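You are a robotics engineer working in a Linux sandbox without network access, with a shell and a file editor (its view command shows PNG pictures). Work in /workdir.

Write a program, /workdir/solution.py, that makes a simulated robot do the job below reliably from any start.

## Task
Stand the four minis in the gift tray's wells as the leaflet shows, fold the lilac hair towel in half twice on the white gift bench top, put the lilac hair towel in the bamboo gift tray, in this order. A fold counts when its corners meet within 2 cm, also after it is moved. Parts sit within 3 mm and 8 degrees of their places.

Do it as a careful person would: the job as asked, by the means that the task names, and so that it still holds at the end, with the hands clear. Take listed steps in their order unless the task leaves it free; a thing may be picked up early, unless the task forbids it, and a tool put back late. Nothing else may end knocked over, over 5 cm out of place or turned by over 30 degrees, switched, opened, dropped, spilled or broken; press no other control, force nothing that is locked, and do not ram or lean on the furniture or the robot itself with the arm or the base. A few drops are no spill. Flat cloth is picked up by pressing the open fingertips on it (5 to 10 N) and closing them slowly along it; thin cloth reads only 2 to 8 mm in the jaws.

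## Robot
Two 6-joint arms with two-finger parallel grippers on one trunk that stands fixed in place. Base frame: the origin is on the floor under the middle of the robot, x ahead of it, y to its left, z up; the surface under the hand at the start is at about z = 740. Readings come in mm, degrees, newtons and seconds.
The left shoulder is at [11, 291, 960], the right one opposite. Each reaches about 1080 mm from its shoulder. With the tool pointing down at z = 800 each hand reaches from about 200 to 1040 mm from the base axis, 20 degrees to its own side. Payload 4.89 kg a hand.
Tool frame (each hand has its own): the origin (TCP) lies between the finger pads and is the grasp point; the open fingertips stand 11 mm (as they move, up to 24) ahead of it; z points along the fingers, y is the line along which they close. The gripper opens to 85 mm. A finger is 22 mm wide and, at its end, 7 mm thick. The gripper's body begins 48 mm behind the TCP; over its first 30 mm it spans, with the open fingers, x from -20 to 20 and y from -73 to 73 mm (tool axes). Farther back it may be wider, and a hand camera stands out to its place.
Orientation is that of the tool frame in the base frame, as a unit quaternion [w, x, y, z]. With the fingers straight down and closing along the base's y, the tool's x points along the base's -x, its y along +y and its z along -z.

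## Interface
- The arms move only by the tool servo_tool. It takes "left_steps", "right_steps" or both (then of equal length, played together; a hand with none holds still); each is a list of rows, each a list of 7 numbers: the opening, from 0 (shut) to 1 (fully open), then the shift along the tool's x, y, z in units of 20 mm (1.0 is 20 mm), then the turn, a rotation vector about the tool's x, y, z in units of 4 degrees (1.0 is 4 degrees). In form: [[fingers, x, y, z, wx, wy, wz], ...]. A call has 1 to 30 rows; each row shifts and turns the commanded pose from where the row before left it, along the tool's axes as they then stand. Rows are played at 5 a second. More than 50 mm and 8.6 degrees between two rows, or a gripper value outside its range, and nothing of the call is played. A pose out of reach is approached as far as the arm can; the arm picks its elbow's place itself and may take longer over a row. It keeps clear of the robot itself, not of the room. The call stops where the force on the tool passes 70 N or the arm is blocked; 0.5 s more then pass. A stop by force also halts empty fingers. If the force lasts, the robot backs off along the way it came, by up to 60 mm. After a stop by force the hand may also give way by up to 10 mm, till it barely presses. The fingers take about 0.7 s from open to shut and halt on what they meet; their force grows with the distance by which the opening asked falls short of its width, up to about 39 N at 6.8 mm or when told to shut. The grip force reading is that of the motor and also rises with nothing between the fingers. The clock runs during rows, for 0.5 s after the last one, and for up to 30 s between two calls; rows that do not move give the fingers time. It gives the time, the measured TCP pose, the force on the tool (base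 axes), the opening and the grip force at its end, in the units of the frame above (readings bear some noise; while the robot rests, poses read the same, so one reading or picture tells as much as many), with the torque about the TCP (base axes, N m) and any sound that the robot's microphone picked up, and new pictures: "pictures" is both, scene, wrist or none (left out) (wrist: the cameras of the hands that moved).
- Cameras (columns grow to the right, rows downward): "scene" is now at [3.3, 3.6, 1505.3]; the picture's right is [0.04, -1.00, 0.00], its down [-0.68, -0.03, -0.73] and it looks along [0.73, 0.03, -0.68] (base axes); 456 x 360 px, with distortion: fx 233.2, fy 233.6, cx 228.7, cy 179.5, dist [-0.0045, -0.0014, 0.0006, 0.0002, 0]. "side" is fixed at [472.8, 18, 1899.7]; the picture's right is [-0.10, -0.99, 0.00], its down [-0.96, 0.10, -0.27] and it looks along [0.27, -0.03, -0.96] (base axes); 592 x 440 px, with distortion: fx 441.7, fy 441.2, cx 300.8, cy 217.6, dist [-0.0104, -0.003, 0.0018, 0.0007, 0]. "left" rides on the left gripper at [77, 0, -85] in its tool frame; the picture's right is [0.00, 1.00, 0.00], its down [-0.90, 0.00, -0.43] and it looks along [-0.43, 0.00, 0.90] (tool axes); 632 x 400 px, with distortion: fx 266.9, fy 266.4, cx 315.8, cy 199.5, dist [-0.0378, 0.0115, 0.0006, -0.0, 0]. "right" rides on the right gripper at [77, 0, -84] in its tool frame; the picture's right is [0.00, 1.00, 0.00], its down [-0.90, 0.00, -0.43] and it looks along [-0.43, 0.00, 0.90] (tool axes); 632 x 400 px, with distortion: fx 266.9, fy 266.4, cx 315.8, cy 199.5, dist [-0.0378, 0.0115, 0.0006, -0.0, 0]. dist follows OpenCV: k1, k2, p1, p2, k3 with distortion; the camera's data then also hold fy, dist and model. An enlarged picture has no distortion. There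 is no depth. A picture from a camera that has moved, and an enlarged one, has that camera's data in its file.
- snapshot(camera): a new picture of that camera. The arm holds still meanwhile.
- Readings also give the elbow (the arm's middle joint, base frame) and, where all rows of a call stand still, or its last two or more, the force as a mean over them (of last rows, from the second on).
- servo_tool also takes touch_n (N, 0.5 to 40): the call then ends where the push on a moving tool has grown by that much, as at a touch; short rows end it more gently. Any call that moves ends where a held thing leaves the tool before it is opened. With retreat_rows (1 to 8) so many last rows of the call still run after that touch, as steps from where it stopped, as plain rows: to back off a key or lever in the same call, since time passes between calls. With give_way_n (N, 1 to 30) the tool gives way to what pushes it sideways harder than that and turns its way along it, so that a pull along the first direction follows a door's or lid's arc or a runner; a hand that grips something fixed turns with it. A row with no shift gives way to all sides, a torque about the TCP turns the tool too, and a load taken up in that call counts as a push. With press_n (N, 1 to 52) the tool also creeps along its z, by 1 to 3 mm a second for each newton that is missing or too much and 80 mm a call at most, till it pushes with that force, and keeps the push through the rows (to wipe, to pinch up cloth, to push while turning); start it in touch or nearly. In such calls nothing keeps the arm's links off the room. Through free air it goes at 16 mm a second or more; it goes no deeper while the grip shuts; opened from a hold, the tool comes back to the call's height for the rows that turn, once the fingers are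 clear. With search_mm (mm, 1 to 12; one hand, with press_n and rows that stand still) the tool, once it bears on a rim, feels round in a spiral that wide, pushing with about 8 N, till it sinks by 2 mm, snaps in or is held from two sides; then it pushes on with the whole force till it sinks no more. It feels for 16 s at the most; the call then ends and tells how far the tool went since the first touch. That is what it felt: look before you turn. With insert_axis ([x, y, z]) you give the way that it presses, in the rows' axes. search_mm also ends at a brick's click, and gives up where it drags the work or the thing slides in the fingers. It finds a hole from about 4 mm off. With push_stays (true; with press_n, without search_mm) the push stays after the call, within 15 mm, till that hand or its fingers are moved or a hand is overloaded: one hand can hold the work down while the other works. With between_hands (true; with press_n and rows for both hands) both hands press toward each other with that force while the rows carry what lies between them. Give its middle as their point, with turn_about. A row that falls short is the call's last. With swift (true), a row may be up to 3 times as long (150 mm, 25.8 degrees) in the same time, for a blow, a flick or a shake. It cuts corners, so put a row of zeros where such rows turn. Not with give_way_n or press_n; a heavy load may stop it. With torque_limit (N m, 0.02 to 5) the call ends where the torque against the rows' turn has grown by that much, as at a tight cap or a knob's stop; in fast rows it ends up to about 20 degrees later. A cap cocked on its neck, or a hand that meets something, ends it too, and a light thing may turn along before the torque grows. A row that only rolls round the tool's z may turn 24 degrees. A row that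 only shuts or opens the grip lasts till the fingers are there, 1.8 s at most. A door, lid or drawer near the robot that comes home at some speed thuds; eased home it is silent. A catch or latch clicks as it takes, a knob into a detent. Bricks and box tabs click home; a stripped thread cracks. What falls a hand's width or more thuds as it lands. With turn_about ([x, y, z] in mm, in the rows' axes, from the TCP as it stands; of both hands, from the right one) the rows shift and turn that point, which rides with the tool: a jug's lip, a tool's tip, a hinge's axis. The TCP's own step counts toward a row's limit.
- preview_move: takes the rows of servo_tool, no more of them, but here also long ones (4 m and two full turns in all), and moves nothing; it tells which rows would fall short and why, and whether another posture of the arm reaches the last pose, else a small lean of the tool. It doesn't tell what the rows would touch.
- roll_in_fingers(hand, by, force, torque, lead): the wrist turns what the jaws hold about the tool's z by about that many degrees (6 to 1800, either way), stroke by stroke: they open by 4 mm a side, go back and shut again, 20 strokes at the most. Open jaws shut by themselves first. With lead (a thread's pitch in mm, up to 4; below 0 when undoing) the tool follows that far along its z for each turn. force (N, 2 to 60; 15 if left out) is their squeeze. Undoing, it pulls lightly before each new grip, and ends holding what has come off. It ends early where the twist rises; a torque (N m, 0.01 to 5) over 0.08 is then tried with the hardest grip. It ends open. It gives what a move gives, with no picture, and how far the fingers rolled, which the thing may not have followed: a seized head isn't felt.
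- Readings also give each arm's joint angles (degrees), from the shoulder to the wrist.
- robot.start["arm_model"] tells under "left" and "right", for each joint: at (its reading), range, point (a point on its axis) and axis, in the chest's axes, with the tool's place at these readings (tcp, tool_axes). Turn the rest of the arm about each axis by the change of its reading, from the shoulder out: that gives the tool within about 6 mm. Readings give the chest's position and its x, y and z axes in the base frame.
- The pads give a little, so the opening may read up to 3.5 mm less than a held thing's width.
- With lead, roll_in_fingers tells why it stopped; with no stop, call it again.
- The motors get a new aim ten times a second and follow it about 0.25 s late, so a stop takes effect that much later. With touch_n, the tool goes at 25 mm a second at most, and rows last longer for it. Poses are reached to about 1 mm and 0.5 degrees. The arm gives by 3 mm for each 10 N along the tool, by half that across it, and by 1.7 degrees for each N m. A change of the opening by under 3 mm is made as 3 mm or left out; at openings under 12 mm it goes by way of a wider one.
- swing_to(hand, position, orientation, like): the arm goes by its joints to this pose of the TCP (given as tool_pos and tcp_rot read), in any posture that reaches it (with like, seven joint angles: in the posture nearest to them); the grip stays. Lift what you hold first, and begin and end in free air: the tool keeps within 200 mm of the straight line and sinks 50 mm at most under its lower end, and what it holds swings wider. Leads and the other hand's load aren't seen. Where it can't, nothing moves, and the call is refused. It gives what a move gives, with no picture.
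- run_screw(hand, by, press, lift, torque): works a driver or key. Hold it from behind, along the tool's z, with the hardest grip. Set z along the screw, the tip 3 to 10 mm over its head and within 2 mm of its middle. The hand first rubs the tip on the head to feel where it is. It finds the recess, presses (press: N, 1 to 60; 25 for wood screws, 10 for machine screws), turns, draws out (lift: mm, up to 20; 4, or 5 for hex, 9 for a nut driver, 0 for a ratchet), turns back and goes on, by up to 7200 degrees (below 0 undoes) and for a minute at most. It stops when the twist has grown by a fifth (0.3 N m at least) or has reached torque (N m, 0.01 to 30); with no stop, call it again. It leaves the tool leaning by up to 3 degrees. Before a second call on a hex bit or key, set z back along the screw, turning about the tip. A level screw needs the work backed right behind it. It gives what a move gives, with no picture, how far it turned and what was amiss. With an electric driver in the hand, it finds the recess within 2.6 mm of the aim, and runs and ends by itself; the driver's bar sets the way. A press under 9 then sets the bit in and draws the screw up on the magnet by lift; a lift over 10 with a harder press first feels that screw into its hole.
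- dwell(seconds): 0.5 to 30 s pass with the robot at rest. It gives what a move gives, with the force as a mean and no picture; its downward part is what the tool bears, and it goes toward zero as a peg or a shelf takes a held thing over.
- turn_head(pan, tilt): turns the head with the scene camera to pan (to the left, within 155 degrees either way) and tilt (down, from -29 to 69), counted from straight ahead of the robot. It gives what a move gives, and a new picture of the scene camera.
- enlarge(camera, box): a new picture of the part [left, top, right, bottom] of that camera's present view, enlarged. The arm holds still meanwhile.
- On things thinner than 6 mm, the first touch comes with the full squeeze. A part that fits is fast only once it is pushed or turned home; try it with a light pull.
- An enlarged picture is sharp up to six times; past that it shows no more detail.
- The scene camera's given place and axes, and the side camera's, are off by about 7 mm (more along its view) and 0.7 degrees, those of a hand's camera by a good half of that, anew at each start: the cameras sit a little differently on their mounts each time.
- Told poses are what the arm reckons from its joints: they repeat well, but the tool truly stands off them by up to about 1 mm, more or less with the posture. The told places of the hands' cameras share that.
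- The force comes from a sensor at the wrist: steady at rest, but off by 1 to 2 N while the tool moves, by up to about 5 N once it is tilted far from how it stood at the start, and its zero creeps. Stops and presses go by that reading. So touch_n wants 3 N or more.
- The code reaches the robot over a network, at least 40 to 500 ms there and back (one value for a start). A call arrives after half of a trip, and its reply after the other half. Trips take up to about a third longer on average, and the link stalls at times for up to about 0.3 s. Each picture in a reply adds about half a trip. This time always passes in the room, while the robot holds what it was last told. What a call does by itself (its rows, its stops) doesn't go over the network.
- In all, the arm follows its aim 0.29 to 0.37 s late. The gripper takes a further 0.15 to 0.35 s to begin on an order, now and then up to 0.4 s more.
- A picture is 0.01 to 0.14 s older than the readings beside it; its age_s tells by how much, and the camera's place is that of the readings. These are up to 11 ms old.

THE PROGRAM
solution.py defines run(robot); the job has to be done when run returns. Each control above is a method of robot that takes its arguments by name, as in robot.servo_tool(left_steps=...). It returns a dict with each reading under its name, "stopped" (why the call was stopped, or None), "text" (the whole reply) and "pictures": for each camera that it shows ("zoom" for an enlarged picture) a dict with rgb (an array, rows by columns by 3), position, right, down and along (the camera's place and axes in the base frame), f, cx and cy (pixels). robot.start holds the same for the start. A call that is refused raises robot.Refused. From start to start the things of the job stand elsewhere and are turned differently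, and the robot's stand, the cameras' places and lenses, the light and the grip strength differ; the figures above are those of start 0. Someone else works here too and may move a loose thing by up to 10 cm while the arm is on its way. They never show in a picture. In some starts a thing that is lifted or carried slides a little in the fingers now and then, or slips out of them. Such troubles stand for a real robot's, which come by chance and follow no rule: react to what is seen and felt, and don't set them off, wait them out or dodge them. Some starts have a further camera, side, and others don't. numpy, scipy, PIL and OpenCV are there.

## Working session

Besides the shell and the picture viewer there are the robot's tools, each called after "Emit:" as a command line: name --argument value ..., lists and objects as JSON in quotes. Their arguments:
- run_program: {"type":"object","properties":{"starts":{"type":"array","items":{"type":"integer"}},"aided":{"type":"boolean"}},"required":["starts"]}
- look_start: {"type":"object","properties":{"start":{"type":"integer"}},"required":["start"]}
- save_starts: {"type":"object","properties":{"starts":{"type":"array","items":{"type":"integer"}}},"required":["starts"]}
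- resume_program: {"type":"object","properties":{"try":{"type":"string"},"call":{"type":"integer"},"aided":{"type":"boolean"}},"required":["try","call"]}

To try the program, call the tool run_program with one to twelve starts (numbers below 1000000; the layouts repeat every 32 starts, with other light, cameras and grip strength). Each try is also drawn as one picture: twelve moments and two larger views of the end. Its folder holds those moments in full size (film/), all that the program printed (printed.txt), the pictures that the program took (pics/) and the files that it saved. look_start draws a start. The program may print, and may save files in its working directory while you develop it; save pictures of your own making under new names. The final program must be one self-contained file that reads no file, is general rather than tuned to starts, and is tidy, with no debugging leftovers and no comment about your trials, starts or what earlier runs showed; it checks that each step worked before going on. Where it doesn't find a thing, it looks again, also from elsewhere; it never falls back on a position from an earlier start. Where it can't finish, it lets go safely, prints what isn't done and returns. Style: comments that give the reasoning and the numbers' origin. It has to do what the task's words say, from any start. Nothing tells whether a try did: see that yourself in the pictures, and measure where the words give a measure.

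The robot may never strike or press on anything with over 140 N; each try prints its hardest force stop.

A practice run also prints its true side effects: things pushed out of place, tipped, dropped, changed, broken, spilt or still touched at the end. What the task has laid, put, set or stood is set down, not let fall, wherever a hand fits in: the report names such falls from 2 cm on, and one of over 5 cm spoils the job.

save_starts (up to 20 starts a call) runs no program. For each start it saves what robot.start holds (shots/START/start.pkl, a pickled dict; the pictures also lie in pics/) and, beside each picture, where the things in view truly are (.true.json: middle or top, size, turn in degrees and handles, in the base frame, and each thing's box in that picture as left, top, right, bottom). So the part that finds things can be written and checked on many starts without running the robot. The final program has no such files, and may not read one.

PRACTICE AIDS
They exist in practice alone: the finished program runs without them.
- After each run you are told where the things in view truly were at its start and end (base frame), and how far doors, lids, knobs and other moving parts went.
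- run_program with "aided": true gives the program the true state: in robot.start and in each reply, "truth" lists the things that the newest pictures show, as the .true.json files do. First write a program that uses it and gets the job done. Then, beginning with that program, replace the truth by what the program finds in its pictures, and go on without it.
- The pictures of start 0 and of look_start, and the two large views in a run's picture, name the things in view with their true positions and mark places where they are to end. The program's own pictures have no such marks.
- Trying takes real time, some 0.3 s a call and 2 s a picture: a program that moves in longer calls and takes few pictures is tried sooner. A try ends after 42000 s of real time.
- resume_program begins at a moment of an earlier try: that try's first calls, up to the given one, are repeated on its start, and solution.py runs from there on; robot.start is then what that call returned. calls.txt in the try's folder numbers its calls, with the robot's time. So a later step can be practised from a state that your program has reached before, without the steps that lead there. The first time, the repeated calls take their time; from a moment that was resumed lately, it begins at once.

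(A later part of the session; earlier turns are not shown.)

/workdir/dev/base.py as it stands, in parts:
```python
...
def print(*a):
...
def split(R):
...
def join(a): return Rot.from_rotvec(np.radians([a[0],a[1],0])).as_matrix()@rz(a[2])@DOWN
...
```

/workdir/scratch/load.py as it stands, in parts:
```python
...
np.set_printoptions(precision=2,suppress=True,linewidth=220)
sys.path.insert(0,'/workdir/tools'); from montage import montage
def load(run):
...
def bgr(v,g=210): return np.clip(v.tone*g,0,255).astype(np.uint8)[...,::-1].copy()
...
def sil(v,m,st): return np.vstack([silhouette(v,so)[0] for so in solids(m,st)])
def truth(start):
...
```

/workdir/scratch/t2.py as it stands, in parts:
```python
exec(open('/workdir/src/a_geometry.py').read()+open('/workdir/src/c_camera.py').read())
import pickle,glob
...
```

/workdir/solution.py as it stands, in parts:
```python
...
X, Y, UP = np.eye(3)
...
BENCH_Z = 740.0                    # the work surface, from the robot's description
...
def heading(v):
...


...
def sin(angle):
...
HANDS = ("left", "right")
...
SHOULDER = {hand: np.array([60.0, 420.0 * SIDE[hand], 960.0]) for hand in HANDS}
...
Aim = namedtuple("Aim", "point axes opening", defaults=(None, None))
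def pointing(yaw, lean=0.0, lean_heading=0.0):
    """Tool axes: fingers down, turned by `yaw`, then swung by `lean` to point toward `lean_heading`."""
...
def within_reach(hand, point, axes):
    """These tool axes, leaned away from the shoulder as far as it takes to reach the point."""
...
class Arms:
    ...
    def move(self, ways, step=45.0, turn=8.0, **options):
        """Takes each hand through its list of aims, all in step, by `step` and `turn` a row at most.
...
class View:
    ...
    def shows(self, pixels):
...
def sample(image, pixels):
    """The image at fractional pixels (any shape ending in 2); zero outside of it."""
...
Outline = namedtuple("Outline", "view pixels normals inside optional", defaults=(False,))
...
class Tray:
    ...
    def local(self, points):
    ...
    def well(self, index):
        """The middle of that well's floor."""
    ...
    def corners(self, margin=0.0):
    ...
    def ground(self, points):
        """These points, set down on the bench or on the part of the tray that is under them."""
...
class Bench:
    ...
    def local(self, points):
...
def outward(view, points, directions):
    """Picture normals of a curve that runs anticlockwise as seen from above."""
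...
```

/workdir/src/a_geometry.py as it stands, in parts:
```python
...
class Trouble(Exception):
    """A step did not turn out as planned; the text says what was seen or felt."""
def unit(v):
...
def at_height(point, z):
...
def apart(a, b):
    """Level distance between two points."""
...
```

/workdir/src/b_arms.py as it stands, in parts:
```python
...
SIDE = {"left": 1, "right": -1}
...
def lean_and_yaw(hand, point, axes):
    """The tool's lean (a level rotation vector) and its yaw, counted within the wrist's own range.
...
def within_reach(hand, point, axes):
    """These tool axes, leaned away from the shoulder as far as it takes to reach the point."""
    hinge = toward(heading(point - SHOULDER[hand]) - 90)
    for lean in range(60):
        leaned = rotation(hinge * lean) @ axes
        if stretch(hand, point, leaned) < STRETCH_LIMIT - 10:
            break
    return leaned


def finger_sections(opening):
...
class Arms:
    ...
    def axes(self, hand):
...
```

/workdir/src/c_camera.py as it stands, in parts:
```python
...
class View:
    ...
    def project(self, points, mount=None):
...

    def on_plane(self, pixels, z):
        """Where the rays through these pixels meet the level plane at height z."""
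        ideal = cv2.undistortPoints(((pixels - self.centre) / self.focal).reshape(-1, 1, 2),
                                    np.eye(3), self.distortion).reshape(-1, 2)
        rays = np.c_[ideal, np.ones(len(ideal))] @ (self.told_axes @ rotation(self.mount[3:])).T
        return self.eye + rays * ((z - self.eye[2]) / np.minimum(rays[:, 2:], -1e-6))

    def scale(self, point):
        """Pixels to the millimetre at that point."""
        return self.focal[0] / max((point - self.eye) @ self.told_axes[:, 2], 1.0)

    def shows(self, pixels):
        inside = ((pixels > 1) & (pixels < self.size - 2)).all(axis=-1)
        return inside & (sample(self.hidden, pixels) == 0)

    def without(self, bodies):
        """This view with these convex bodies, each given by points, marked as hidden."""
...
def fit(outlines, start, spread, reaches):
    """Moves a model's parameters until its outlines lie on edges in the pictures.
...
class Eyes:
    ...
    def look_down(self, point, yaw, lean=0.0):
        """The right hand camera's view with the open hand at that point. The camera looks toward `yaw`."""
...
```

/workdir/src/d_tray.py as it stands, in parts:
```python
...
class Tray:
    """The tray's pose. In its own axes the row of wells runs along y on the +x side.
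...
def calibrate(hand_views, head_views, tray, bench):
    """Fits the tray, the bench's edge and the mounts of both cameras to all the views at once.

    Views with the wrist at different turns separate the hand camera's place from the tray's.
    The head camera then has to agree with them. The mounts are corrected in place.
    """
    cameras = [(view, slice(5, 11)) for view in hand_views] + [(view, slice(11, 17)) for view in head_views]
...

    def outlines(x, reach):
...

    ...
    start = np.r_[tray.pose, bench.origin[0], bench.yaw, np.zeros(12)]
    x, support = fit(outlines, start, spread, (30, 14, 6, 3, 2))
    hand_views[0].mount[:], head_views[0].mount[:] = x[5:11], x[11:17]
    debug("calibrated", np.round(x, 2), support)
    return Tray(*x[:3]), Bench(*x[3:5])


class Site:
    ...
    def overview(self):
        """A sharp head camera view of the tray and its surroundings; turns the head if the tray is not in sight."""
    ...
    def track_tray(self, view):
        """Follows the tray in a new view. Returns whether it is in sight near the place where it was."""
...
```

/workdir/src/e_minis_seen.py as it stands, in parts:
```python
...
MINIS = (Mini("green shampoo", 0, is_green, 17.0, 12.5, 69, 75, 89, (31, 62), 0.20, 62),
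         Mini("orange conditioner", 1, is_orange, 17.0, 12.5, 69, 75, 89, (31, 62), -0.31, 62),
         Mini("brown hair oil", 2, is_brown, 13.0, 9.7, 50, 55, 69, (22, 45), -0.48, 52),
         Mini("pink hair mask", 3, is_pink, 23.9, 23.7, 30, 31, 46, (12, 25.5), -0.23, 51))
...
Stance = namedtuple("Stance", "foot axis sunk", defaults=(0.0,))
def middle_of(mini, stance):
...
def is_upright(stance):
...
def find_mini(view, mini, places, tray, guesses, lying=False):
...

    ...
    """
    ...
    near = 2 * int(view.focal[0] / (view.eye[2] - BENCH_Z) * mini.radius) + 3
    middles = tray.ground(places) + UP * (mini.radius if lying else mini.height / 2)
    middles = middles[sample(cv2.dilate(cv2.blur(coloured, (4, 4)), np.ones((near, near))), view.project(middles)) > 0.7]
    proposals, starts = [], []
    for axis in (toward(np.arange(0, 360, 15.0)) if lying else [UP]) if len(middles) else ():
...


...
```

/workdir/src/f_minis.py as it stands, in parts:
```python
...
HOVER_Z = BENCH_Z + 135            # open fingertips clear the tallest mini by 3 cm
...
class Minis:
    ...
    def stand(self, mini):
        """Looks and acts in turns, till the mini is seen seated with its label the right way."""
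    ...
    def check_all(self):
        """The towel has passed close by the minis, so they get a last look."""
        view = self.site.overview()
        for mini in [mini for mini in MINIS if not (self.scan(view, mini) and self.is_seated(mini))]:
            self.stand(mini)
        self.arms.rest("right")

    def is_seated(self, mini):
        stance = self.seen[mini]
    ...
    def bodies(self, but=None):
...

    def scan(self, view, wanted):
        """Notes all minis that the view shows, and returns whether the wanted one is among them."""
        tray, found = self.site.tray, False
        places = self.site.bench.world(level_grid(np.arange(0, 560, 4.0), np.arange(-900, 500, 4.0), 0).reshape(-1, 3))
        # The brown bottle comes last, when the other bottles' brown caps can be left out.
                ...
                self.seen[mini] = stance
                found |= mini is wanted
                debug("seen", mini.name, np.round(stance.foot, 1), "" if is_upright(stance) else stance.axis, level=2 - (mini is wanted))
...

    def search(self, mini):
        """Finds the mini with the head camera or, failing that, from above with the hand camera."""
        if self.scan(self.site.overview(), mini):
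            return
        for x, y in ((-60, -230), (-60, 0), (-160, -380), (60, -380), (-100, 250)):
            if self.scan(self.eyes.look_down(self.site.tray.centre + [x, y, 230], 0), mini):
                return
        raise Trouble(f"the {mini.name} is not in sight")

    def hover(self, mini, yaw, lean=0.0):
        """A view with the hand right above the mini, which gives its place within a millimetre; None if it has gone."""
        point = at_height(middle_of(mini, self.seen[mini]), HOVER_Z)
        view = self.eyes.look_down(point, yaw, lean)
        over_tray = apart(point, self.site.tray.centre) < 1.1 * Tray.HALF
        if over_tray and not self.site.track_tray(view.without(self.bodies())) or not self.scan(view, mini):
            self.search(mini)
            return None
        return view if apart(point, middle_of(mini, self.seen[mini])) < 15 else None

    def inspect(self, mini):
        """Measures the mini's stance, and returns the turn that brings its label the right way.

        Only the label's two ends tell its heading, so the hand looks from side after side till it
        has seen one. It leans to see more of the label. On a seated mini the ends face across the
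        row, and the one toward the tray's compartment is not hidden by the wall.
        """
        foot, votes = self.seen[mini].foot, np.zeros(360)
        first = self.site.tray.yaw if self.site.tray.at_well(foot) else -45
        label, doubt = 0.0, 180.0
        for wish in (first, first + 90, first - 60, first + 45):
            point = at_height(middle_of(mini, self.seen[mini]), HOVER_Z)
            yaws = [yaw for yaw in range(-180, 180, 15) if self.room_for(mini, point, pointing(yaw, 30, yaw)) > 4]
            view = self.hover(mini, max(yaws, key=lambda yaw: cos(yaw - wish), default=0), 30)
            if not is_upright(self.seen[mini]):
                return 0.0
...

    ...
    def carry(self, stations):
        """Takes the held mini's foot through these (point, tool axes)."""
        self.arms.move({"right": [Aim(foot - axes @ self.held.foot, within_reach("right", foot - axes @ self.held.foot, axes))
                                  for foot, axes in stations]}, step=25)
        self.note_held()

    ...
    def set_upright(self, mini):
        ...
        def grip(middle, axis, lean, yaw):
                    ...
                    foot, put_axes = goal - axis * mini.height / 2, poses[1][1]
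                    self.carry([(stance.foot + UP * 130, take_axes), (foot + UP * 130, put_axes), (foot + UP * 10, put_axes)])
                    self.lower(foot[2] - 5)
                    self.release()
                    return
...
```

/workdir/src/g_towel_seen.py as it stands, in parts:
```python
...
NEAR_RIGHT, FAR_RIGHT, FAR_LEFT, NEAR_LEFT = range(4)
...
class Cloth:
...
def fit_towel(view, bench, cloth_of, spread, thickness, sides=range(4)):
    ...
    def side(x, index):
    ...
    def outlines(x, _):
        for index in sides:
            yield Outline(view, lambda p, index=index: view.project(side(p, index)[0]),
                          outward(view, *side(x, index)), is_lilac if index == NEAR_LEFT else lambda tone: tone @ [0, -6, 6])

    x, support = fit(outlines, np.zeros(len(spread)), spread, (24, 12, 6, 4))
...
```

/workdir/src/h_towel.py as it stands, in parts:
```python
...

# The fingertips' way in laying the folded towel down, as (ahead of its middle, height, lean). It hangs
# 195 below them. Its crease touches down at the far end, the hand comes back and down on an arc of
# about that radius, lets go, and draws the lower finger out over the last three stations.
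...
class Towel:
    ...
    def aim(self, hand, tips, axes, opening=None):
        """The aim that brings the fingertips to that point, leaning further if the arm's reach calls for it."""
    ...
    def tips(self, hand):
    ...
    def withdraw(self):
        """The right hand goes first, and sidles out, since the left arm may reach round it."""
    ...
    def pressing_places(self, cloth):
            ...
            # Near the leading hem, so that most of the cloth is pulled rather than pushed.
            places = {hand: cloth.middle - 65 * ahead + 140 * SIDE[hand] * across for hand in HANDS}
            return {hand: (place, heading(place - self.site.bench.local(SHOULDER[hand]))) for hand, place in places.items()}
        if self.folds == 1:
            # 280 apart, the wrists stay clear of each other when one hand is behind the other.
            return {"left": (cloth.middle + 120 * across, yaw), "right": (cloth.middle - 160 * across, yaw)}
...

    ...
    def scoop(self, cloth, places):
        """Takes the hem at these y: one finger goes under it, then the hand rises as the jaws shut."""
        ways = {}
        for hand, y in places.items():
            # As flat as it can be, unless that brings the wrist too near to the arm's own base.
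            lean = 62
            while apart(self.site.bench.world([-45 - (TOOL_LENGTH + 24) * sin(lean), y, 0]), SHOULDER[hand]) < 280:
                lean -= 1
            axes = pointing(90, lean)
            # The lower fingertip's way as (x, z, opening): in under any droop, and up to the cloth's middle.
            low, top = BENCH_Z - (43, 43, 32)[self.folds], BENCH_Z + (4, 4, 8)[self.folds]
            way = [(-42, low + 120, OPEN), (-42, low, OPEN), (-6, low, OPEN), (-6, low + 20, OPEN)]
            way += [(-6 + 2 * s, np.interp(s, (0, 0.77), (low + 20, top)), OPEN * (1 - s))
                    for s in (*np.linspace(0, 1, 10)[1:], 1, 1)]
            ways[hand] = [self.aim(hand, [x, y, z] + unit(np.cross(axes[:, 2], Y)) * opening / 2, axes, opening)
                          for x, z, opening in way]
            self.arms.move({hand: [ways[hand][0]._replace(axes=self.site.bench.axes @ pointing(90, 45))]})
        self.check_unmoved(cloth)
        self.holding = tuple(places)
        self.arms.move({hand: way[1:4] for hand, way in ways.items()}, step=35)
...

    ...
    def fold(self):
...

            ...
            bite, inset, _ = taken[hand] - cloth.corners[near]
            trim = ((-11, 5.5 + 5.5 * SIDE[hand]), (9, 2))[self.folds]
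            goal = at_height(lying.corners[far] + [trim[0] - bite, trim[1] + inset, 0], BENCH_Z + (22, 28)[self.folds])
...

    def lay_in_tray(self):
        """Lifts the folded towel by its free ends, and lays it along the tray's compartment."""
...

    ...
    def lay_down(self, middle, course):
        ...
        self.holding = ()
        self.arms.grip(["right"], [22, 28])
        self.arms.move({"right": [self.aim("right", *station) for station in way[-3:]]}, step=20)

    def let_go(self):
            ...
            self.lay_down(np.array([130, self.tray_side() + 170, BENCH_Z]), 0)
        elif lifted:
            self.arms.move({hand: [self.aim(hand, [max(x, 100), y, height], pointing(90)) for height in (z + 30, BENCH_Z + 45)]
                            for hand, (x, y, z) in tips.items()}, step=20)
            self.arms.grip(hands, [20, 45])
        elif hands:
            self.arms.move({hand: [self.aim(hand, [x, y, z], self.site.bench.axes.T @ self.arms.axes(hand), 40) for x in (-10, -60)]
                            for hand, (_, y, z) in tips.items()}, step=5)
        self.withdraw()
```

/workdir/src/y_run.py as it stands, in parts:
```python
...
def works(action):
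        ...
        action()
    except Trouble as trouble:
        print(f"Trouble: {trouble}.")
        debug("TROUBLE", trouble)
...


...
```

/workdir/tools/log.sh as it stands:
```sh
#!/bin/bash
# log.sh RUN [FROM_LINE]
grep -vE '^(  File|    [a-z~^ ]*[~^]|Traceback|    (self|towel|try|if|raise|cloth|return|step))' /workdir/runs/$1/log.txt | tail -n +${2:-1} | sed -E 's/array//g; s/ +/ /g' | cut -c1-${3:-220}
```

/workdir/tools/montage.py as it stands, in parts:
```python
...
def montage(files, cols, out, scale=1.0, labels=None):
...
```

```bash
cd /workdir; cat > tools/corners.py <<'E'
# offsets of the layers' corners from the bottom one, along/across the packet, at each measure
import sys,re,glob,json,numpy as np
for d in sorted(glob.glob('/workdir/runs/'+sys.argv[1])):
    L=open(d+'/log.txt').read(); out=[]; last=None
    for m in re.finditer(r'towel (\S+) \[([^\]]*)\] \[([^\]]*)\].*\n\s+true (\S+)',L):
        M=np.array(json.loads(m.group(1)),float); C=np.array(json.loads(m.group(4)),float)
        if last is not None and np.abs(C-last).max()<2: continue
        last=C; area=np.mean([float(x) for x in m.group(2).split()])*np.mean([float(x) for x in m.group(3).split()])
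        if area>90000: continue
        sides=[M[1]-M[0]+M[2]-M[3],M[3]-M[0]+M[2]-M[1]]; sides.sort(key=np.linalg.norm); s,l=[x/np.linalg.norm(x) for x in sides]
        s*=np.sign((C[:,:2].mean(0)-M.mean(0))@s)
        if area>45000:
            l*=np.sign((C[0,:2]-M.mean(0))@l)
            out.append('S'+''.join(f'({(C[a]-C[b])[:2]@l*g:.0f},{(C[a]-C[b])[:2]@s:.0f})' for a,b,g in((0,1,1),(3,2,-1))))
        else:
            l*=np.sign((C[:,:2].mean(0)-M.mean(0))@l)
            out.append('P'+''.join(f'({(C[a]-C[2])[:2]@l:.0f},{(C[a]-C[2])[:2]@s:.0f})' for a in(3,0,1)))
    S=[o for o in out if o[0]=='S']; P=[o for o in out if o[0]=='P']
    print(d.split('start')[1].ljust(5),*(S[:1]+S[-1:]+P[:1]+P[-2:]))
E
python3 tools/corners.py '023*'; python3 tools/corners.py '024*'; tools/log.sh 024_start80 | grep -A60 "in tray" | grep '^\[' | cut -c1-140
```

```text
205   S(-6,3)(1,-0) S(-5,3)(1,0)
327   S(-12,5)(5,-6) S(-10,5)(5,-6) P(5,-6)(8,-1)(10,-6) P(5,-6)(8,-1)(9,-4) P(7,-5)(7,-0)(4,-2)
401   S(-11,6)(7,-4) S(-6,6)(6,-4) P(7,-4)(11,-1)(11,-5) P(6,-4)(11,-1)(9,-4) P(8,-3)(10,1)(6,-1)
66    S(-8,8)(4,-1) S(-5,7)(4,-2) P(3,-2)(5,-5)(3,-11) P(3,-1)(5,-3)(1,-8) P(3,-1)(-2,-2)(-4,-8)
80   
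1312  S(-9,3)(5,-5) S(-6,2)(5,-5) P(5,-4)(19,-2)(19,-3) P(5,-4)(18,-2)(18,-3) P(5,-4)(14,-1)(11,0)
1345  S(-8,3)(2,-0) S(-4,2)(2,-0) P(2,-0)(15,-3)(13,-4) P(2,0)(15,-3)(12,-2) P(5,1)(14,-0)(11,1)
137   S(-7,2)(3,-3) S(-4,1)(3,-3) P(3,-3)(15,-1)(13,-2) P(3,-3)(15,-0)(13,-1) P(7,-1)(16,1)(12,2)
1379  S(-7,4)(3,-4) S(-4,3)(4,-5) P(4,-4)(15,-2)(14,-4) P(4,-4)(15,-2)(10,-3) P(6,-3)(14,-1)(7,-0)
1412  S(-10,3)(4,-4) S(-8,2)(4,-4) P(4,-4)(16,-2)(15,-3) P(5,-4)(16,-2)(15,-2) P(6,-4)(14,-0)(11,2)
1445  S(-8,7)(4,-4) S(-5,6)(4,-4) P(4,-4)(16,-1)(14,-6) P(5,-4)(17,-1)(14,-3) P(9,-3)(19,0)(12,-1)
1478  S(-13,6)(7,-6) S(-10,4)(7,-6) P(8,-6)(17,-1)(17,-4) P(8,-6)(17,-1)(16,-3) P(12,-6)(16,1)(14,0)
1512  S(-11,5)(6,-3) S(-7,4)(6,-4) P(6,-4)(15,-1)(15,-4) P(5,-3)(15,-0)(14,-1) P(9,-2)(15,1)(11,1)
1578  S(-6,4)(3,-3) S(-4,3)(3,-3) P(3,-2)(14,0)(11,-2) P(4,-3)(14,-0)(9,-1) P(7,-2)(12,1)(2,2)
1611  S(-11,4)(6,-4) S(-9,5)(5,-5) P(6,-4)(17,-3)(16,-5) P(5,-4)(16,-3)(15,-4) P(8,-3)(15,-2)(12,-2)
205   S(-10,7)(6,0) S(-7,7)(7,-0) P(7,0)(12,-5)(7,-9) P(7,1)(10,-3)(6,-6) P(9,2)(9,-3)(2,-4)
80    S(-7,7)(4,-3) S(-5,5)(3,-4) P(4,-4)(12,0)(10,-5) P(5,-4)(13,-0)(11,-3) P(9,-3)(11,2)(5,1)
[c247 p87 t466] in tray [[-100.0, 107.0], [-103.0, -101.0], [52.0, -104.0], [50.0, 107.0]] 12.936940123028961
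[c249 p89 t466] seen green shampoo [ 718.9 -126.6 746. ] 
[c249 p89 t466] seen orange conditioner [ 779.7 -126.3 746. ] 
[c249 p89 t466] seen brown hair oil [1098.7 -510.8 753. ] [ 0.9 -0.3 0. ]
[c249 p89 t466] seen pink hair mask [ 898.8 -127.3 746. ] 
[c251 p91 t466] seen brown hair oil [1100.5 -511.2 753. ] [ 0.9 -0.3 0. ]
[c252 p91 t483] t: 482.7
[c252 p91 t483] TROUBLE the right hand fell short of [1133. -523. 875.]
[c254 p91 t485] TROUBLE stopped in row 1 (right hand): the arm was blocked; the commanded pose is now the measured one
[c258 p93 t490] seen green shampoo [ 718.9 -126.6 746. ] 
[c258 p93 t490] seen orange conditioner [ 779.8 -126.2 746. ] 
[c258 p93 t490] seen brown hair oil [1081.2 -500.8 753. ] [ 1. -0.3 0. ]
[c258 p93 t490] seen pink hair mask [ 899. -127.2 746. ] 
[c260 p95 t490] seen brown hair oil [1081.2 -500.7 753. ] [ 1. -0.3 0. ]
[c266 p98 t513] seen brown hair oil [1084.2 -500.1 753. ] [ 1. -0.3 0. ]
[c269 p99 t525] TROUBLE stopped in row 6 (right hand): the arm was blocked (forearm on something outside); the commanded pose is now the mea
[c270 p99 t526] t: 525.9
```

```bash
cd /workdir; python3 - <<'E'
import sys; sys.path.insert(0,'/workdir/tools'); from sub import sub
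sub('b_arms.py','''            break
    return leaned
''','''            return leaned
    raise Trouble(f"{np.round(point)} is out of the {hand} arm's reach")
''')
s=open('src/f_minis.py').read()
a=s.index('    def search('); b=s.index('    def inspect(')
s=s[:a]+'''    def search(self, mini):
        """Finds the mini with the head camera or, failing that, from above with the hand camera.

        The leaflet's pictures can pass for a mini. So one that lies, or is farther back than the
        tray, counts only if a view from elsewhere puts it in the same place.
        """
        view, tray, doubtful = self.site.overview(), self.site.tray, []
        stations = [(-60, -230), (-60, 0), (-160, -380), (0, -380), (-100, 250)]      # from the tray's middle
        while True:
            if self.scan(view, mini):
                middle = middle_of(mini, self.seen[mini])
                plain = is_upright(self.seen[mini]) and middle[0] < tray.centre[0] + Tray.HALF
                if plain or any(apart(middle, other) < 12 for other in doubtful):
                    return
                if not doubtful:
                    x, y, _ = middle - tray.centre
                    stations.insert(0, (min(x - 80, 0), y))
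                doubtful.append(middle)
            if not stations:
                raise Trouble(f"the {mini.name} is not in sight")
            view = self.eyes.look_down(tray.centre + [*stations.pop(0), 230], 0)

    def hover(self, mini, yaw, lean=0.0):
        """A view from right above the mini, which gives its place within a millimetre; None if it has gone."""
        point = at_height(middle_of(mini, self.seen[mini]), HOVER_Z)
        view = self.eyes.look_down(point, yaw, lean)
        over_tray = apart(point, self.site.tray.centre) < 1.1 * Tray.HALF
        tray_stands = not over_tray or self.site.track_tray(view.without(self.bodies()))
        if tray_stands and self.scan(view, mini) and apart(point, middle_of(mini, self.seen[mini])) < 15:
            return view
        self.search(mini)
        return None

'''+s[b:]
open('src/f_minis.py','w').write(s)
sub('f_minis.py','''        for mini in [mini for mini in MINIS if not (self.scan(view, mini) and self.is_seated(mini))]:
            self.stand(mini)
''','''        for mini in [mini for mini in MINIS if not (self.scan(view, mini) and self.is_seated(mini))]:
            self.search(mini)
            if not self.is_seated(mini):
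                self.stand(mini)
''')
sub('h_towel.py',"trim = ((-11, 5.5 + 5.5 * SIDE[hand]), (9, 2))[self.folds]","trim = ((-11 + 3 * SIDE[hand], 6 * SIDE[hand]), (-2, 0))[self.folds]")
E
cat > scratch/t15.py <<'E'
exec(open('/workdir/scratch/load.py').read())
V=load('024_start80'); ims=[]
for p in (89,98):
    v=V[p]; im=bgr(v)
    for q in v.project(sil(v,MINIS[2],Stance(np.array([1098.7,-510.8,753.]) if p==89 else np.array([1084.2,-500.1,753]),unit(np.array([.95,-.3,0]))))): cv2.circle(im,tuple(np.round(q).astype(int).tolist()),0,(0,255,0),-1)
    ims.append(im)
montage(ims,2,'/workdir/scratch/m.png',1.5)
E
python3 scratch/t15.py; for r in 1445 1512; do tools/log.sh 024_start$r | grep -E "TROUBLE|slide \[|set upr|plan" | cut -c1-120; done; grep -h "in tray" runs/024*/log.txt | cut -c1-130; grep -h "\] tray .*\(True\|False\)" runs/024*/log.txt
```

```text
[c19 p11 t45] plan 60.582757736231144 0.0 0 30
[c27 p14 t66] slide [0 0] 0.74 0.27
[c43 p18 t101] plan 126.10842958996739 0.0 0 19
[c51 p21 t123] slide [-1 -6] 0.47 0.19
[c51 p21 t123] TROUBLE the orange conditioner has slid in the fingers
[c52 p21 t126] TROUBLE stopped in row 7 (right hand): the held thing left the tool; the commanded pose is now the measur
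[c58 p24 t140] plan 0.09314700201178994 0.0 0 18
[c66 p27 t159] slide [0 0] 0.85 0.3
[c81 p32 t196] plan -98.90720416165044 -0.0 0 17
[c89 p35 t216] slide [ 0 -2] 0.61 0.19
[c104 p40 t253] plan -108.86743868832843 -0.0 0 24
[c112 p43 t274] slide [0 0] 0.53 0.18
[c130 p50 t300] slide [-96.4 7.8 12.4] 0
[c144 p53 t336] slide [-29.6 0.7 -0.3] 0
[c180 p66 t405] slide [132.1 0. -91.4] 10
[c194 p69 t448] slide [-28. 0. -0.4] 10
[c227 p82 t511] slide [ -33. 0. -180.9] 0
[c239 p85 t543] slide [-37.7 0. -3.1] 0
[c17 p10 t36] plan 175.47538165635018 0.0 0 30
[c25 p13 t58] slide [ 2 -5] 0.4 0.13
[c25 p13 t58] TROUBLE the green shampoo has slid in the fingers
[c35 p16 t88] plan 3.920975632071986 0.0 0 32
[c43 p19 t107] slide [0 0] 0.8 0.27
[c57 p23 t141] plan -80.54829742451525 -0.0 0 19
[c65 p26 t161] slide [0 0] 0.65 0.27
[c83 p31 t202] plan -144.57015531354472 -0.0 0 12
[c91 p34 t224] slide [ 1 -11] 0.35 0.15
[c91 p34 t224] TROUBLE the brown hair oil has slid in the fingers
[c101 p37 t251] plan 8.137368926127692 0.0 0 15
[c109 p40 t269] slide [0 0] 0.72 0.3
[c125 p44 t305] plan 140.92677595097246 0.0 8 19
[c132 p46 t322] TROUBLE stopped in row 6 (right hand): the held thing left the tool; the commanded pose is now the measu
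[c148 p54 t365] plan 123.47100212430689 0.0 8 24
[c156 p57 t386] slide [1 1] 0.32 0.09
[c174 p64 t416] slide [-92.6 -33.6 -2.3] 10
[c188 p67 t449] slide [-30.8 -2.2 -0.5] 0
[c224 p80 t518] slide [127.4 -96.1 -90.7] 5
[c238 p83 t560] slide [-30.7 -1. 0.6] 5
[c271 p96 t620] slide [ -35.6 0. -179.7] 0
[c282 p99 t651] slide [-35.8 0. -4.9] 0
[c263 p91 t512] in tray [[40.0, -101.0], [35.0, 110.0], [-119.0, 105.0], [-106.0, -107.0]] 8.56366532445935
[c267 p92 t539] in tray [[40.0, -106.0], [38.0, 104.0], [-110.0, 103.0], [-104.0, -107.0]] 18.42599611404424
[c311 p107 t652] in tray [[38.0, -107.0], [39.0, 104.0], [-117.0, 104.0], [-110.0, -108.0]] 11.481243179950312
[c250 p86 t483] in tray [[42.0, -104.0], [36.0, 107.0], [-123.0, 103.0], [-111.0, -109.0]] 5.4277418287823025
[c281 p95 t520] in tray [[41.0, -105.0], [35.0, 107.0], [-121.0, 102.0], [-106.0, -108.0]] 7.27102367006384
[c266 p94 t609] in tray [[38.0, -106.0], [32.0, 103.0], [-123.0, 102.0], [-112.0, -108.0]] 4.988137122500532
[c254 p88 t486] in tray [[41.0, -104.0], [29.0, 113.0], [-122.0, 99.0], [-105.0, -107.0]] 6.472576798591021
[c309 p108 t712] in tray [[39.0, -107.0], [39.0, 102.0], [-118.0, 105.0], [-109.0, -108.0]] 9.796583190699053
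[c244 p86 t562] in tray [[38.0, -104.0], [35.0, 106.0], [-115.0, 105.0], [-107.0, -107.0]] 12.756202012090256
[c257 p89 t524] in tray [[40.0, -99.0], [32.0, 111.0], [-124.0, 104.0], [-109.0, -108.0]] 3.972670555371451
[c246 p86 t478] in tray [[43.0, -108.0], [31.0, 95.0], [-112.0, 87.0], [-108.0, -109.0]] 16.18373990373925
[c247 p87 t466] in tray [[-100.0, 107.0], [-103.0, -101.0], [52.0, -104.0], [50.0, 107.0]] 12.936940123028961
[c256 p89 t495] tray [ 812.5 -179.8  -91.6] True
[c260 p90 t521] tray [ 821.3 -138.3  -99.9] True
[c304 p105 t635] tray [ 837.5 -249.2  -89.2] True
[c243 p84 t466] tray [ 816.8 -276.6  -86.4] True
[c274 p93 t504] tray [ 803.9 -175.7  -88.6] True
[c259 p92 t590] tray [ 780.5 -292.6  -90.3] True
[c247 p86 t469] tray [ 822.1 -181.2  -93. ] True
[c302 p106 t694] tray [ 813.  -158.8  -83.4] True
[c237 p84 t543] tray [ 815.8 -134.5  -90. ] True
[c250 p87 t507] tray [ 827.4 -246.4  -92. ] True
[c239 p84 t462] tray [ 772.4 -119.2  -94.9] True
[c240 p85 t449] tray [ 810.5 -225.8   89.6] True
```

View /workdir/scratch/m.png

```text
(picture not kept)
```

```bash
cd /workdir; python3 - <<'E'
import glob,pickle,numpy as np
for d in sorted(glob.glob('runs/02[134]*')):
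    M=pickle.load(open(d+'/meta.pkl','rb')); last={}; out=[]
    for m in M:
        for k,t in m['truth'].items():
            if 'centre' not in t or 'towel' in k: continue
            c=np.array(t['centre'])
            if k in last and np.linalg.norm(c-last[k])>8 and (t['foot_top_z'][0]<743 or t['tilt']>10): out.append(f"{k.split()[0]}@{m['call']}:{(c-last[k])[:2].astype(int)} tilt{t['tilt']}")
            last[k]=c
    if out: print(d,*out)
E
python3 tools/build.py final; awk 'length>120{print FILENAME": "FNR": "length}' src/*.py; grep -n "def search" -A26 src/f_minis.py | head -5; cat tools/build.py
```

```text
runs/021_start3212 pink@100:[-87  14] tilt0
runs/021_start327 green@29:[44 28] tilt0 bamboo@42:[ 3 13] tilt0 green@42:[168 115] tilt49 green@49:[-90 131] tilt90
runs/023_start205 pink@93:[-84  18] tilt0
runs/023_start327 green@27:[98 66] tilt0
runs/024_start1345 gift@273:[23  4] tilt0
runs/024_start1512 pink@135:[  7 -12] tilt0
runs/024_start80 gift@257:[13  1] tilt0
1666 lines
src/e_minis_seen.py: 146: 121
src/f_minis.py: 71: 137
src/f_minis.py: 251: 126
src/f_minis.py: 261: 138
src/f_minis.py: 265: 122
src/f_minis.py: 270: 129
src/f_minis.py: 316: 126
src/g_towel_seen.py: 78: 125
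src/h_towel.py: 95: 124
src/h_towel.py: 246: 124
src/h_towel.py: 270: 135
src/h_towel.py: 302: 127
src/h_towel.py: 306: 132
74:    def search(self, mini):
75-        """Finds the mini with the head camera or, failing that, from above with the hand camera.
76-
77-        The leaflet's pictures can pass for a mini. So one that lies, or is farther back than the
78-        tray, counts only if a view from elsewhere puts it in the same place.
"""build.py dev [extra files] | final"""
import sys,glob,ast
src=''.join(open(f).read() for f in sorted(glob.glob('/workdir/src/[a-y]_*.py')))
if sys.argv[1]=='dev':
    src+=''.join(open(f).read() for f in sys.argv[2:])+open('/workdir/dev/z_debug.py').read()
else:
    lines=src.split('\n'); drop=set()
    for n in ast.walk(ast.parse(src)):
        if isinstance(n,ast.Expr) and isinstance(n.value,ast.Call) and getattr(n.value.func,'id','')=='debug':
            drop|=set(range(n.lineno-1,n.end_lineno))
    src='\n'.join(l for i,l in enumerate(lines) if i not in drop); assert 'debug' not in src
compile(src,'solution.py','exec'); open('/workdir/solution.py','w').write(src); print(len(src.split('\n')),'lines')
```

```bash
cd /workdir; tools/log.sh 024_start1345 | grep -A60 "in tray" | grep '^\[' | cut -c1-140; python3 - <<'E'
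exec(open('/workdir/scratch/load.py').read())
V=load('024_start1345'); ims=[]
for p in range(90,len(V)):
    v=V[p]; t=v.truth['gift set leaflet']; print(p,v.call,v.camera,t['centre'],t['yaw'],t['size'],v.arms.point('right'),lean_and_yaw('right',v.arms.point('right'),v.arms.axes('right')))
montage([bgr(V[p]) for p in (94,97,98,99)],2,'/workdir/scratch/m.png',1.0)
E
```

```text
[c267 p92 t539] in tray [[40.0, -106.0], [38.0, 104.0], [-110.0, 103.0], [-104.0, -107.0]] 18.42599611404424
[c269 p94 t539] seen green shampoo [ 895.3 -250.7 746. ] 
[c269 p94 t539] seen orange conditioner [ 835.3 -240.5 746. ] 
[c269 p94 t539] seen brown hair oil [1060.2 -397.9 753. ] [ 1. -0.3 0. ]
[c269 p94 t539] seen pink hair mask [ 718. -219.8 746. ] 
[c271 p96 t539] seen brown hair oil [1051.9 -395.9 753. ] [ 1. -0.3 0. ]
[c279 p100 t572] seen brown hair oil [ 776.6 -229.6 746. ] 
[c279 p100 t572] label -0.5 179.5
[c281 p101 t576] tray [-2.5 0. 0. ] [ 819. -137.6 -100. ] 0.89
[c281 p101 t576] seen brown hair oil [ 778.8 -228. 746. ] 
[c281 p101 t576] label 173.0 3.0
[c283 p102 t584] tray [ 1.2 -1.2 0. ] [ 819.4 -138. -99.9] 0.87
[c283 p102 t584] seen brown hair oil [ 776.8 -231.3 746. ] 
[c283 p102 t584] label 171.5 1.5
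[c285 p102 t591] end, real 2005
90 260 scene [1090.0, -217.0, 873.0] -90.0 [420.0, 193.0, 265.0] [ 917.7 -111.1 1072.4] [ -4.07 -24.57  80.2 ]
91 266 scene [1090.0, -217.0, 873.0] -90.0 [420.0, 193.0, 265.0] [ 438.7 -619.4  997.8] [ 0.57 -0.12 -0.34]
92 267 scene [1090.0, -217.0, 873.0] -90.0 [420.0, 193.0, 265.0] [ 438.7 -619.4  997.8] [ 0.57 -0.12 -0.34]
93 268 scene [1090.0, -217.0, 873.0] -90.0 [420.0, 193.0, 265.0] [ 438.7 -619.4  997.8] [ 0.57 -0.12 -0.34]
94 269 scene [1090.0, -217.0, 873.0] -90.0 [420.0, 193.0, 265.0] [ 438.7 -619.4  997.8] [ 0.57 -0.12 -0.34]
95 270 scene [1090.0, -217.0, 873.0] -90.0 [420.0, 193.0, 265.0] [ 438.7 -619.4  997.8] [ 0.57 -0.12 -0.34]
96 271 scene [1090.0, -217.0, 873.0] -90.0 [420.0, 193.0, 265.0] [ 438.7 -619.4  997.8] [ 0.57 -0.12 -0.34]
97 273 right [1113.0, -213.0, 873.0] -86.0 [420.0, 193.0, 265.0] [1083.2 -404.7  869.8] [  0.2  -37.45   0.24]
98 276 scene [1113.0, -213.0, 873.0] -86.0 [420.0, 193.0, 265.0] [ 439.8 -618.4  999.8] [-0.11 -0.46  0.11]
99 277 scene [1113.0, -213.0, 873.0] -86.0 [420.0, 193.0, 265.0] [ 439.8 -618.4  999.8] [-0.11 -0.46  0.11]
100 279 right [1113.0, -213.0, 873.0] -86.0 [420.0, 193.0, 265.0] [ 761.7 -370.   968.5] [ 0.    0.57 -0.  ]
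101 281 right [1113.0, -213.0, 873.0] -86.0 [420.0, 193.0, 265.0] [ 777.5 -229.3  875.3] [ 21.11 -21.36  44.9 ]
102 283 right [1113.0, -213.0, 873.0] -86.0 [420.0, 193.0, 265.0] [ 778.8 -227.8  875.2] [ -29.08    7.67 -105.14]
```

View /workdir/scratch/m.png

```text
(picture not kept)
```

```bash
cd /workdir; python3 - <<'E'
import sys; sys.path.insert(0,'/workdir/tools'); from sub import sub
sub('f_minis.py','''        view = self.site.overview()
        for mini in [mini for mini in MINIS if not (self.scan(view, mini) and self.is_seated(mini))]:
            self.search(mini)
            if not self.is_seated(mini):
''','''        in_sight = self.scan(self.site.overview())
        for mini in MINIS:
            if mini not in in_sight:
                self.search(mini)
            if not self.is_seated(mini):
''')
sub('f_minis.py','''    def scan(self, view, wanted):
        """Notes all minis that the view shows, and returns whether the wanted one is among them."""
        tray, found = self.site.tray, False
''','''    def scan(self, view, wanted=None):
        """Notes and returns the minis that the view shows. Only the wanted one is also looked for on its side."""
        tray, found = self.site.tray, []
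''')
sub('f_minis.py',"found |= mini is wanted","found.append(mini)")
sub('f_minis.py','''            if self.scan(view, mini):
                middle = middle_of(mini, self.seen[mini])
                plain = is_upright(self.seen[mini]) and middle[0] < tray.centre[0] + Tray.HALF
                if plain or any(apart(middle, other) < 12 for other in doubtful):
                    return
                if not doubtful:
                    x, y, _ = middle - tray.centre
                    stations.insert(0, (min(x - 80, 0), y))
                doubtful.append(middle)
''','''            if mini in self.scan(view, mini):
                stance = self.seen[mini]
                x, y, _ = stance.foot - tray.centre
                if is_upright(stance) and x < Tray.HALF:
                    return
                if any(apart(stance.foot, other.foot) < 10 and stance.axis @ other.axis > 0.95 for other in doubtful):
                    return
                if not doubtful:
                    stations.insert(0, (min(x - 80, 0), y))
                doubtful.append(stance)
''')
sub('f_minis.py',"if tray_stands and self.scan(view, mini) and","if tray_stands and mini in self.scan(view, mini) and")
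sub('f_minis.py','''        self.arms.move({"right": [Aim(foot - axes @ self.held.foot, within_reach("right", foot - axes @ self.held.foot, axes))
                                  for foot, axes in stations]}, step=25)
''','''        poses = [(foot - axes @ self.held.foot, axes) for foot, axes in stations]
        self.arms.move({"right": [Aim(point, within_reach("right", point, axes)) for point, axes in poses]}, step=25)
''')
sub('f_minis.py','''                    self.carry([(stance.foot + UP * 130, take_axes), (foot + UP * 130, put_axes), (foot + UP * 10, put_axes)])
''','''                    self.carry([(stance.foot + UP * 130, take_axes), (foot + UP * 130, put_axes),
                                (foot + UP * 10, put_axes)])
''')
sub('e_minis_seen.py','''    middles = tray.ground(places) + UP * (mini.radius if lying else mini.height / 2)
    middles = middles[sample(cv2.dilate(cv2.blur(coloured, (4, 4)), np.ones((near, near))), view.project(middles)) > 0.7]
''','''    colour_near = cv2.dilate(cv2.blur(coloured, (4, 4)), np.ones((near, near)))
    middles = tray.ground(places) + UP * (mini.radius if lying else mini.height / 2)
    middles = middles[sample(colour_near, view.project(middles)) > 0.7]
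''')
sub('g_towel_seen.py','''            yield Outline(view, lambda p, index=index: view.project(side(p, index)[0]),
                          outward(view, *side(x, index)), is_lilac if index == NEAR_LEFT else lambda tone: tone @ [0, -6, 6])
''','''            inside = is_lilac if index == NEAR_LEFT else lambda tone: tone @ [0, -6, 6]     # blue minus green
            yield Outline(view, lambda p, index=index: view.project(side(p, index)[0]),
                          outward(view, *side(x, index)), inside)
''')
sub('h_towel.py','''            places = {hand: cloth.middle - 65 * ahead + 140 * SIDE[hand] * across for hand in HANDS}
            return {hand: (place, heading(place - self.site.bench.local(SHOULDER[hand]))) for hand, place in places.items()}
''','''            places = {hand: cloth.middle - 65 * ahead + 140 * SIDE[hand] * across for hand in HANDS}
            return {hand: (place, heading(place - self.site.bench.local(SHOULDER[hand])))
                    for hand, place in places.items()}
''')
s=open('src/h_towel.py').read()
a=s.index('        ways = {}\n        for hand, (near, _, far)'); b=s.index('    def lay_in_tray(')
s=s[:a]+'''        ways = {}
        for hand, (near, _, far) in holds.items():
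            # Turned over, the hem lies as far beyond the fingertips as it reached in between them.
            bite, inset, _ = taken[hand] - cloth.corners[near]
            goal = lying.corners[far] + [-bite, inset, 0] + RELEASE[self.folds][hand]
            # The arc is flatter than a half circle, so the cloth stays slack and the lower half stays put.
            bow = UP * 0.2 * cloth.depths.mean()
            ways[hand] = [(raised[hand] + (goal - raised[hand]) * s + bow * sin(180 * s), pointing(90, 28 - 34 * s))
                          for s in np.linspace(0, 1, 16)[1:]]
        self.carry(ways, step=45)
        self.holding = ()
        self.arms.grip(holds, [20, 45])
        # Onward first: straight up, the far finger would take the hem with it.
        self.arms.move({hand: [Aim(self.arms.point(hand) + shift, pointing(90)) for shift in ([12, 0, 15], UP * 90)]
                        for hand in holds})

'''+s[b:]
a=s.index('        elif lifted:')
s=s[:a]+'''        elif lifted:
            self.arms.move({hand: [self.aim(hand, [max(x, 100), y, height], pointing(90))
                                   for height in (z + 30, BENCH_Z + 45)] for hand, (x, y, z) in tips.items()}, step=20)
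            self.arms.grip(hands, [20, 45])
        elif hands:
            self.arms.move({hand: [self.aim(hand, [x, y, z], self.site.bench.axes.T @ self.arms.axes(hand), 40)
                                   for x in (-10, -60)] for hand, (_, y, z) in tips.items()}, step=5)
        self.withdraw()
'''
open('src/h_towel.py','w').write(s)
sub('h_towel.py','''
# The fingertips' way in laying''','''
# Where the fingertips let go in the first and the second fold, from the place that geometry gives. The
# hem stands upright in the fingers and tips over as they open; these offsets are the measured effect of that.
RELEASE = ({"left": (-8, 6, 22), "right": (-14, -6, 22)}, {"left": (-2, 0, 28)})

# The fingertips' way in laying''')
sub('y_run.py',"    except Trouble as trouble:\n","    except (Trouble, ValueError, cv2.error) as trouble:      # the last two: a fit that has nothing to hold on to\n")
E
python3 tools/build.py final; awk 'length>120{print FNR": "length}' solution.py; python3 - <<'E'
import ast,re,builtins
src=open('/workdir/solution.py').read(); t=ast.parse(src)
# unused top-level names, methods, locals; undefined globals
for n in ast.walk(t):
    if isinstance(n,(ast.FunctionDef,ast.ClassDef)) and len(re.findall(r'\b'+n.name+r'\b',src))<2: print('unused',n.name)
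    if isinstance(n,ast.FunctionDef):
        st={x.id for x in ast.walk(n) if isinstance(x,ast.Name) and isinstance(x.ctx,ast.Store)}|{a.arg for a in n.args.args}
        ld={x.id for x in ast.walk(n) if isinstance(x,ast.Name) and isinstance(x.ctx,ast.Load)}
        u=st-ld-{'_','self'}
        if u: print(n.name,u)
allst={x.id for x in ast.walk(t) if isinstance(x,ast.Name) and isinstance(x.ctx,ast.Store)}|{x.arg for x in ast.walk(t) if isinstance(x,ast.arg)}|{x.name for x in ast.walk(t) if isinstance(x,(ast.FunctionDef,ast.ClassDef,ast.ExceptHandler))}|{(x.asname or x.name) for x in ast.walk(t) if isinstance(x,ast.alias)}
print({x.id for x in ast.walk(t) if isinstance(x,ast.Name)}-allst-set(dir(builtins)))
print([k for k in allst if k and k.isupper() and len(re.findall(r'\b'+k+r'\b',src))<2])
E
python3 tools/build.py dev
```

```text
1679 lines
1196: 122
calibrate {'support'}
unused run
unused on_plane
set()
[]
1730 lines
```

```bash
cd /workdir; python3 tools/build.py final; sed -n 1196p solution.py; python3 - <<'E'
import sys; sys.path.insert(0,'/workdir/tools'); from sub import sub
s=open('src/c_camera.py').read(); a=s.index('    def on_plane'); b=s.index('    def scale'); open('src/c_camera.py','w').write(s[:a]+s[b:])
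sub('d_tray.py',"x, support = fit(outlines, start, spread, (30, 14, 6, 3, 2))","x, _ = fit(outlines, start, spread, (30, 14, 6, 3, 2))")
sub('d_tray.py','np.round(x, 2), support)','np.round(x, 2), _)')
sub('h_towel.py','''        self.holding = ()
        self.arms.grip(holds, [20, 45])
''','''        self.arms.grip(holds, [20, 45])
        self.holding = ()
''')
sub('h_towel.py','''        self.holding = ()
        self.arms.grip(["right"], [22, 28])
''','''        self.arms.grip(["right"], [22, 28])
        self.holding = ()
''')
E
grep -n "\.scale(" src/*.py; grep -n "axes, axes\|within_reach" src/f_minis.py | head; awk 'length>120 && !/debug/{print FILENAME": "$0}' src/*.py
```

```text
1679 lines
        """A well is 18 deep. If the mini bears before half of that, it is on the rim, and the hand feels for the well."""
188:        self.arms.move({"right": [Aim(above, within_reach("right", above, axes), 2 * mini.radius + 14),
254:        self.arms.move({"right": [Aim(point, within_reach("right", point, axes)) for point, axes in poses]}, step=25)
src/f_minis.py:         """A well is 18 deep. If the mini bears before half of that, it is on the rim, and the hand feels for the well."""
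```

```bash
cd /workdir; python3 - <<'E'
import sys; sys.path.insert(0,'/workdir/tools'); from sub import sub
s=open('src/c_camera.py').read(); a=s.index('    def scale'); b=s.index('    def shows'); open('src/c_camera.py','w').write(s[:a]+s[b:])
sub('f_minis.py',"A well is 18 deep. If the mini bears before half of that, it is on the rim, and the hand feels for the well.","A well is 18 deep. A mini that bears before half of that is on the rim, so the hand feels for the well.")
E
python3 tools/build.py final; awk 'length>120{print FNR": "length}' solution.py; python3 tools/build.py dev; df -h /workdir | tail -1
```

```text
1668 lines
1719 lines
/dev/vda        252G  3.0G   79G   4% /
```

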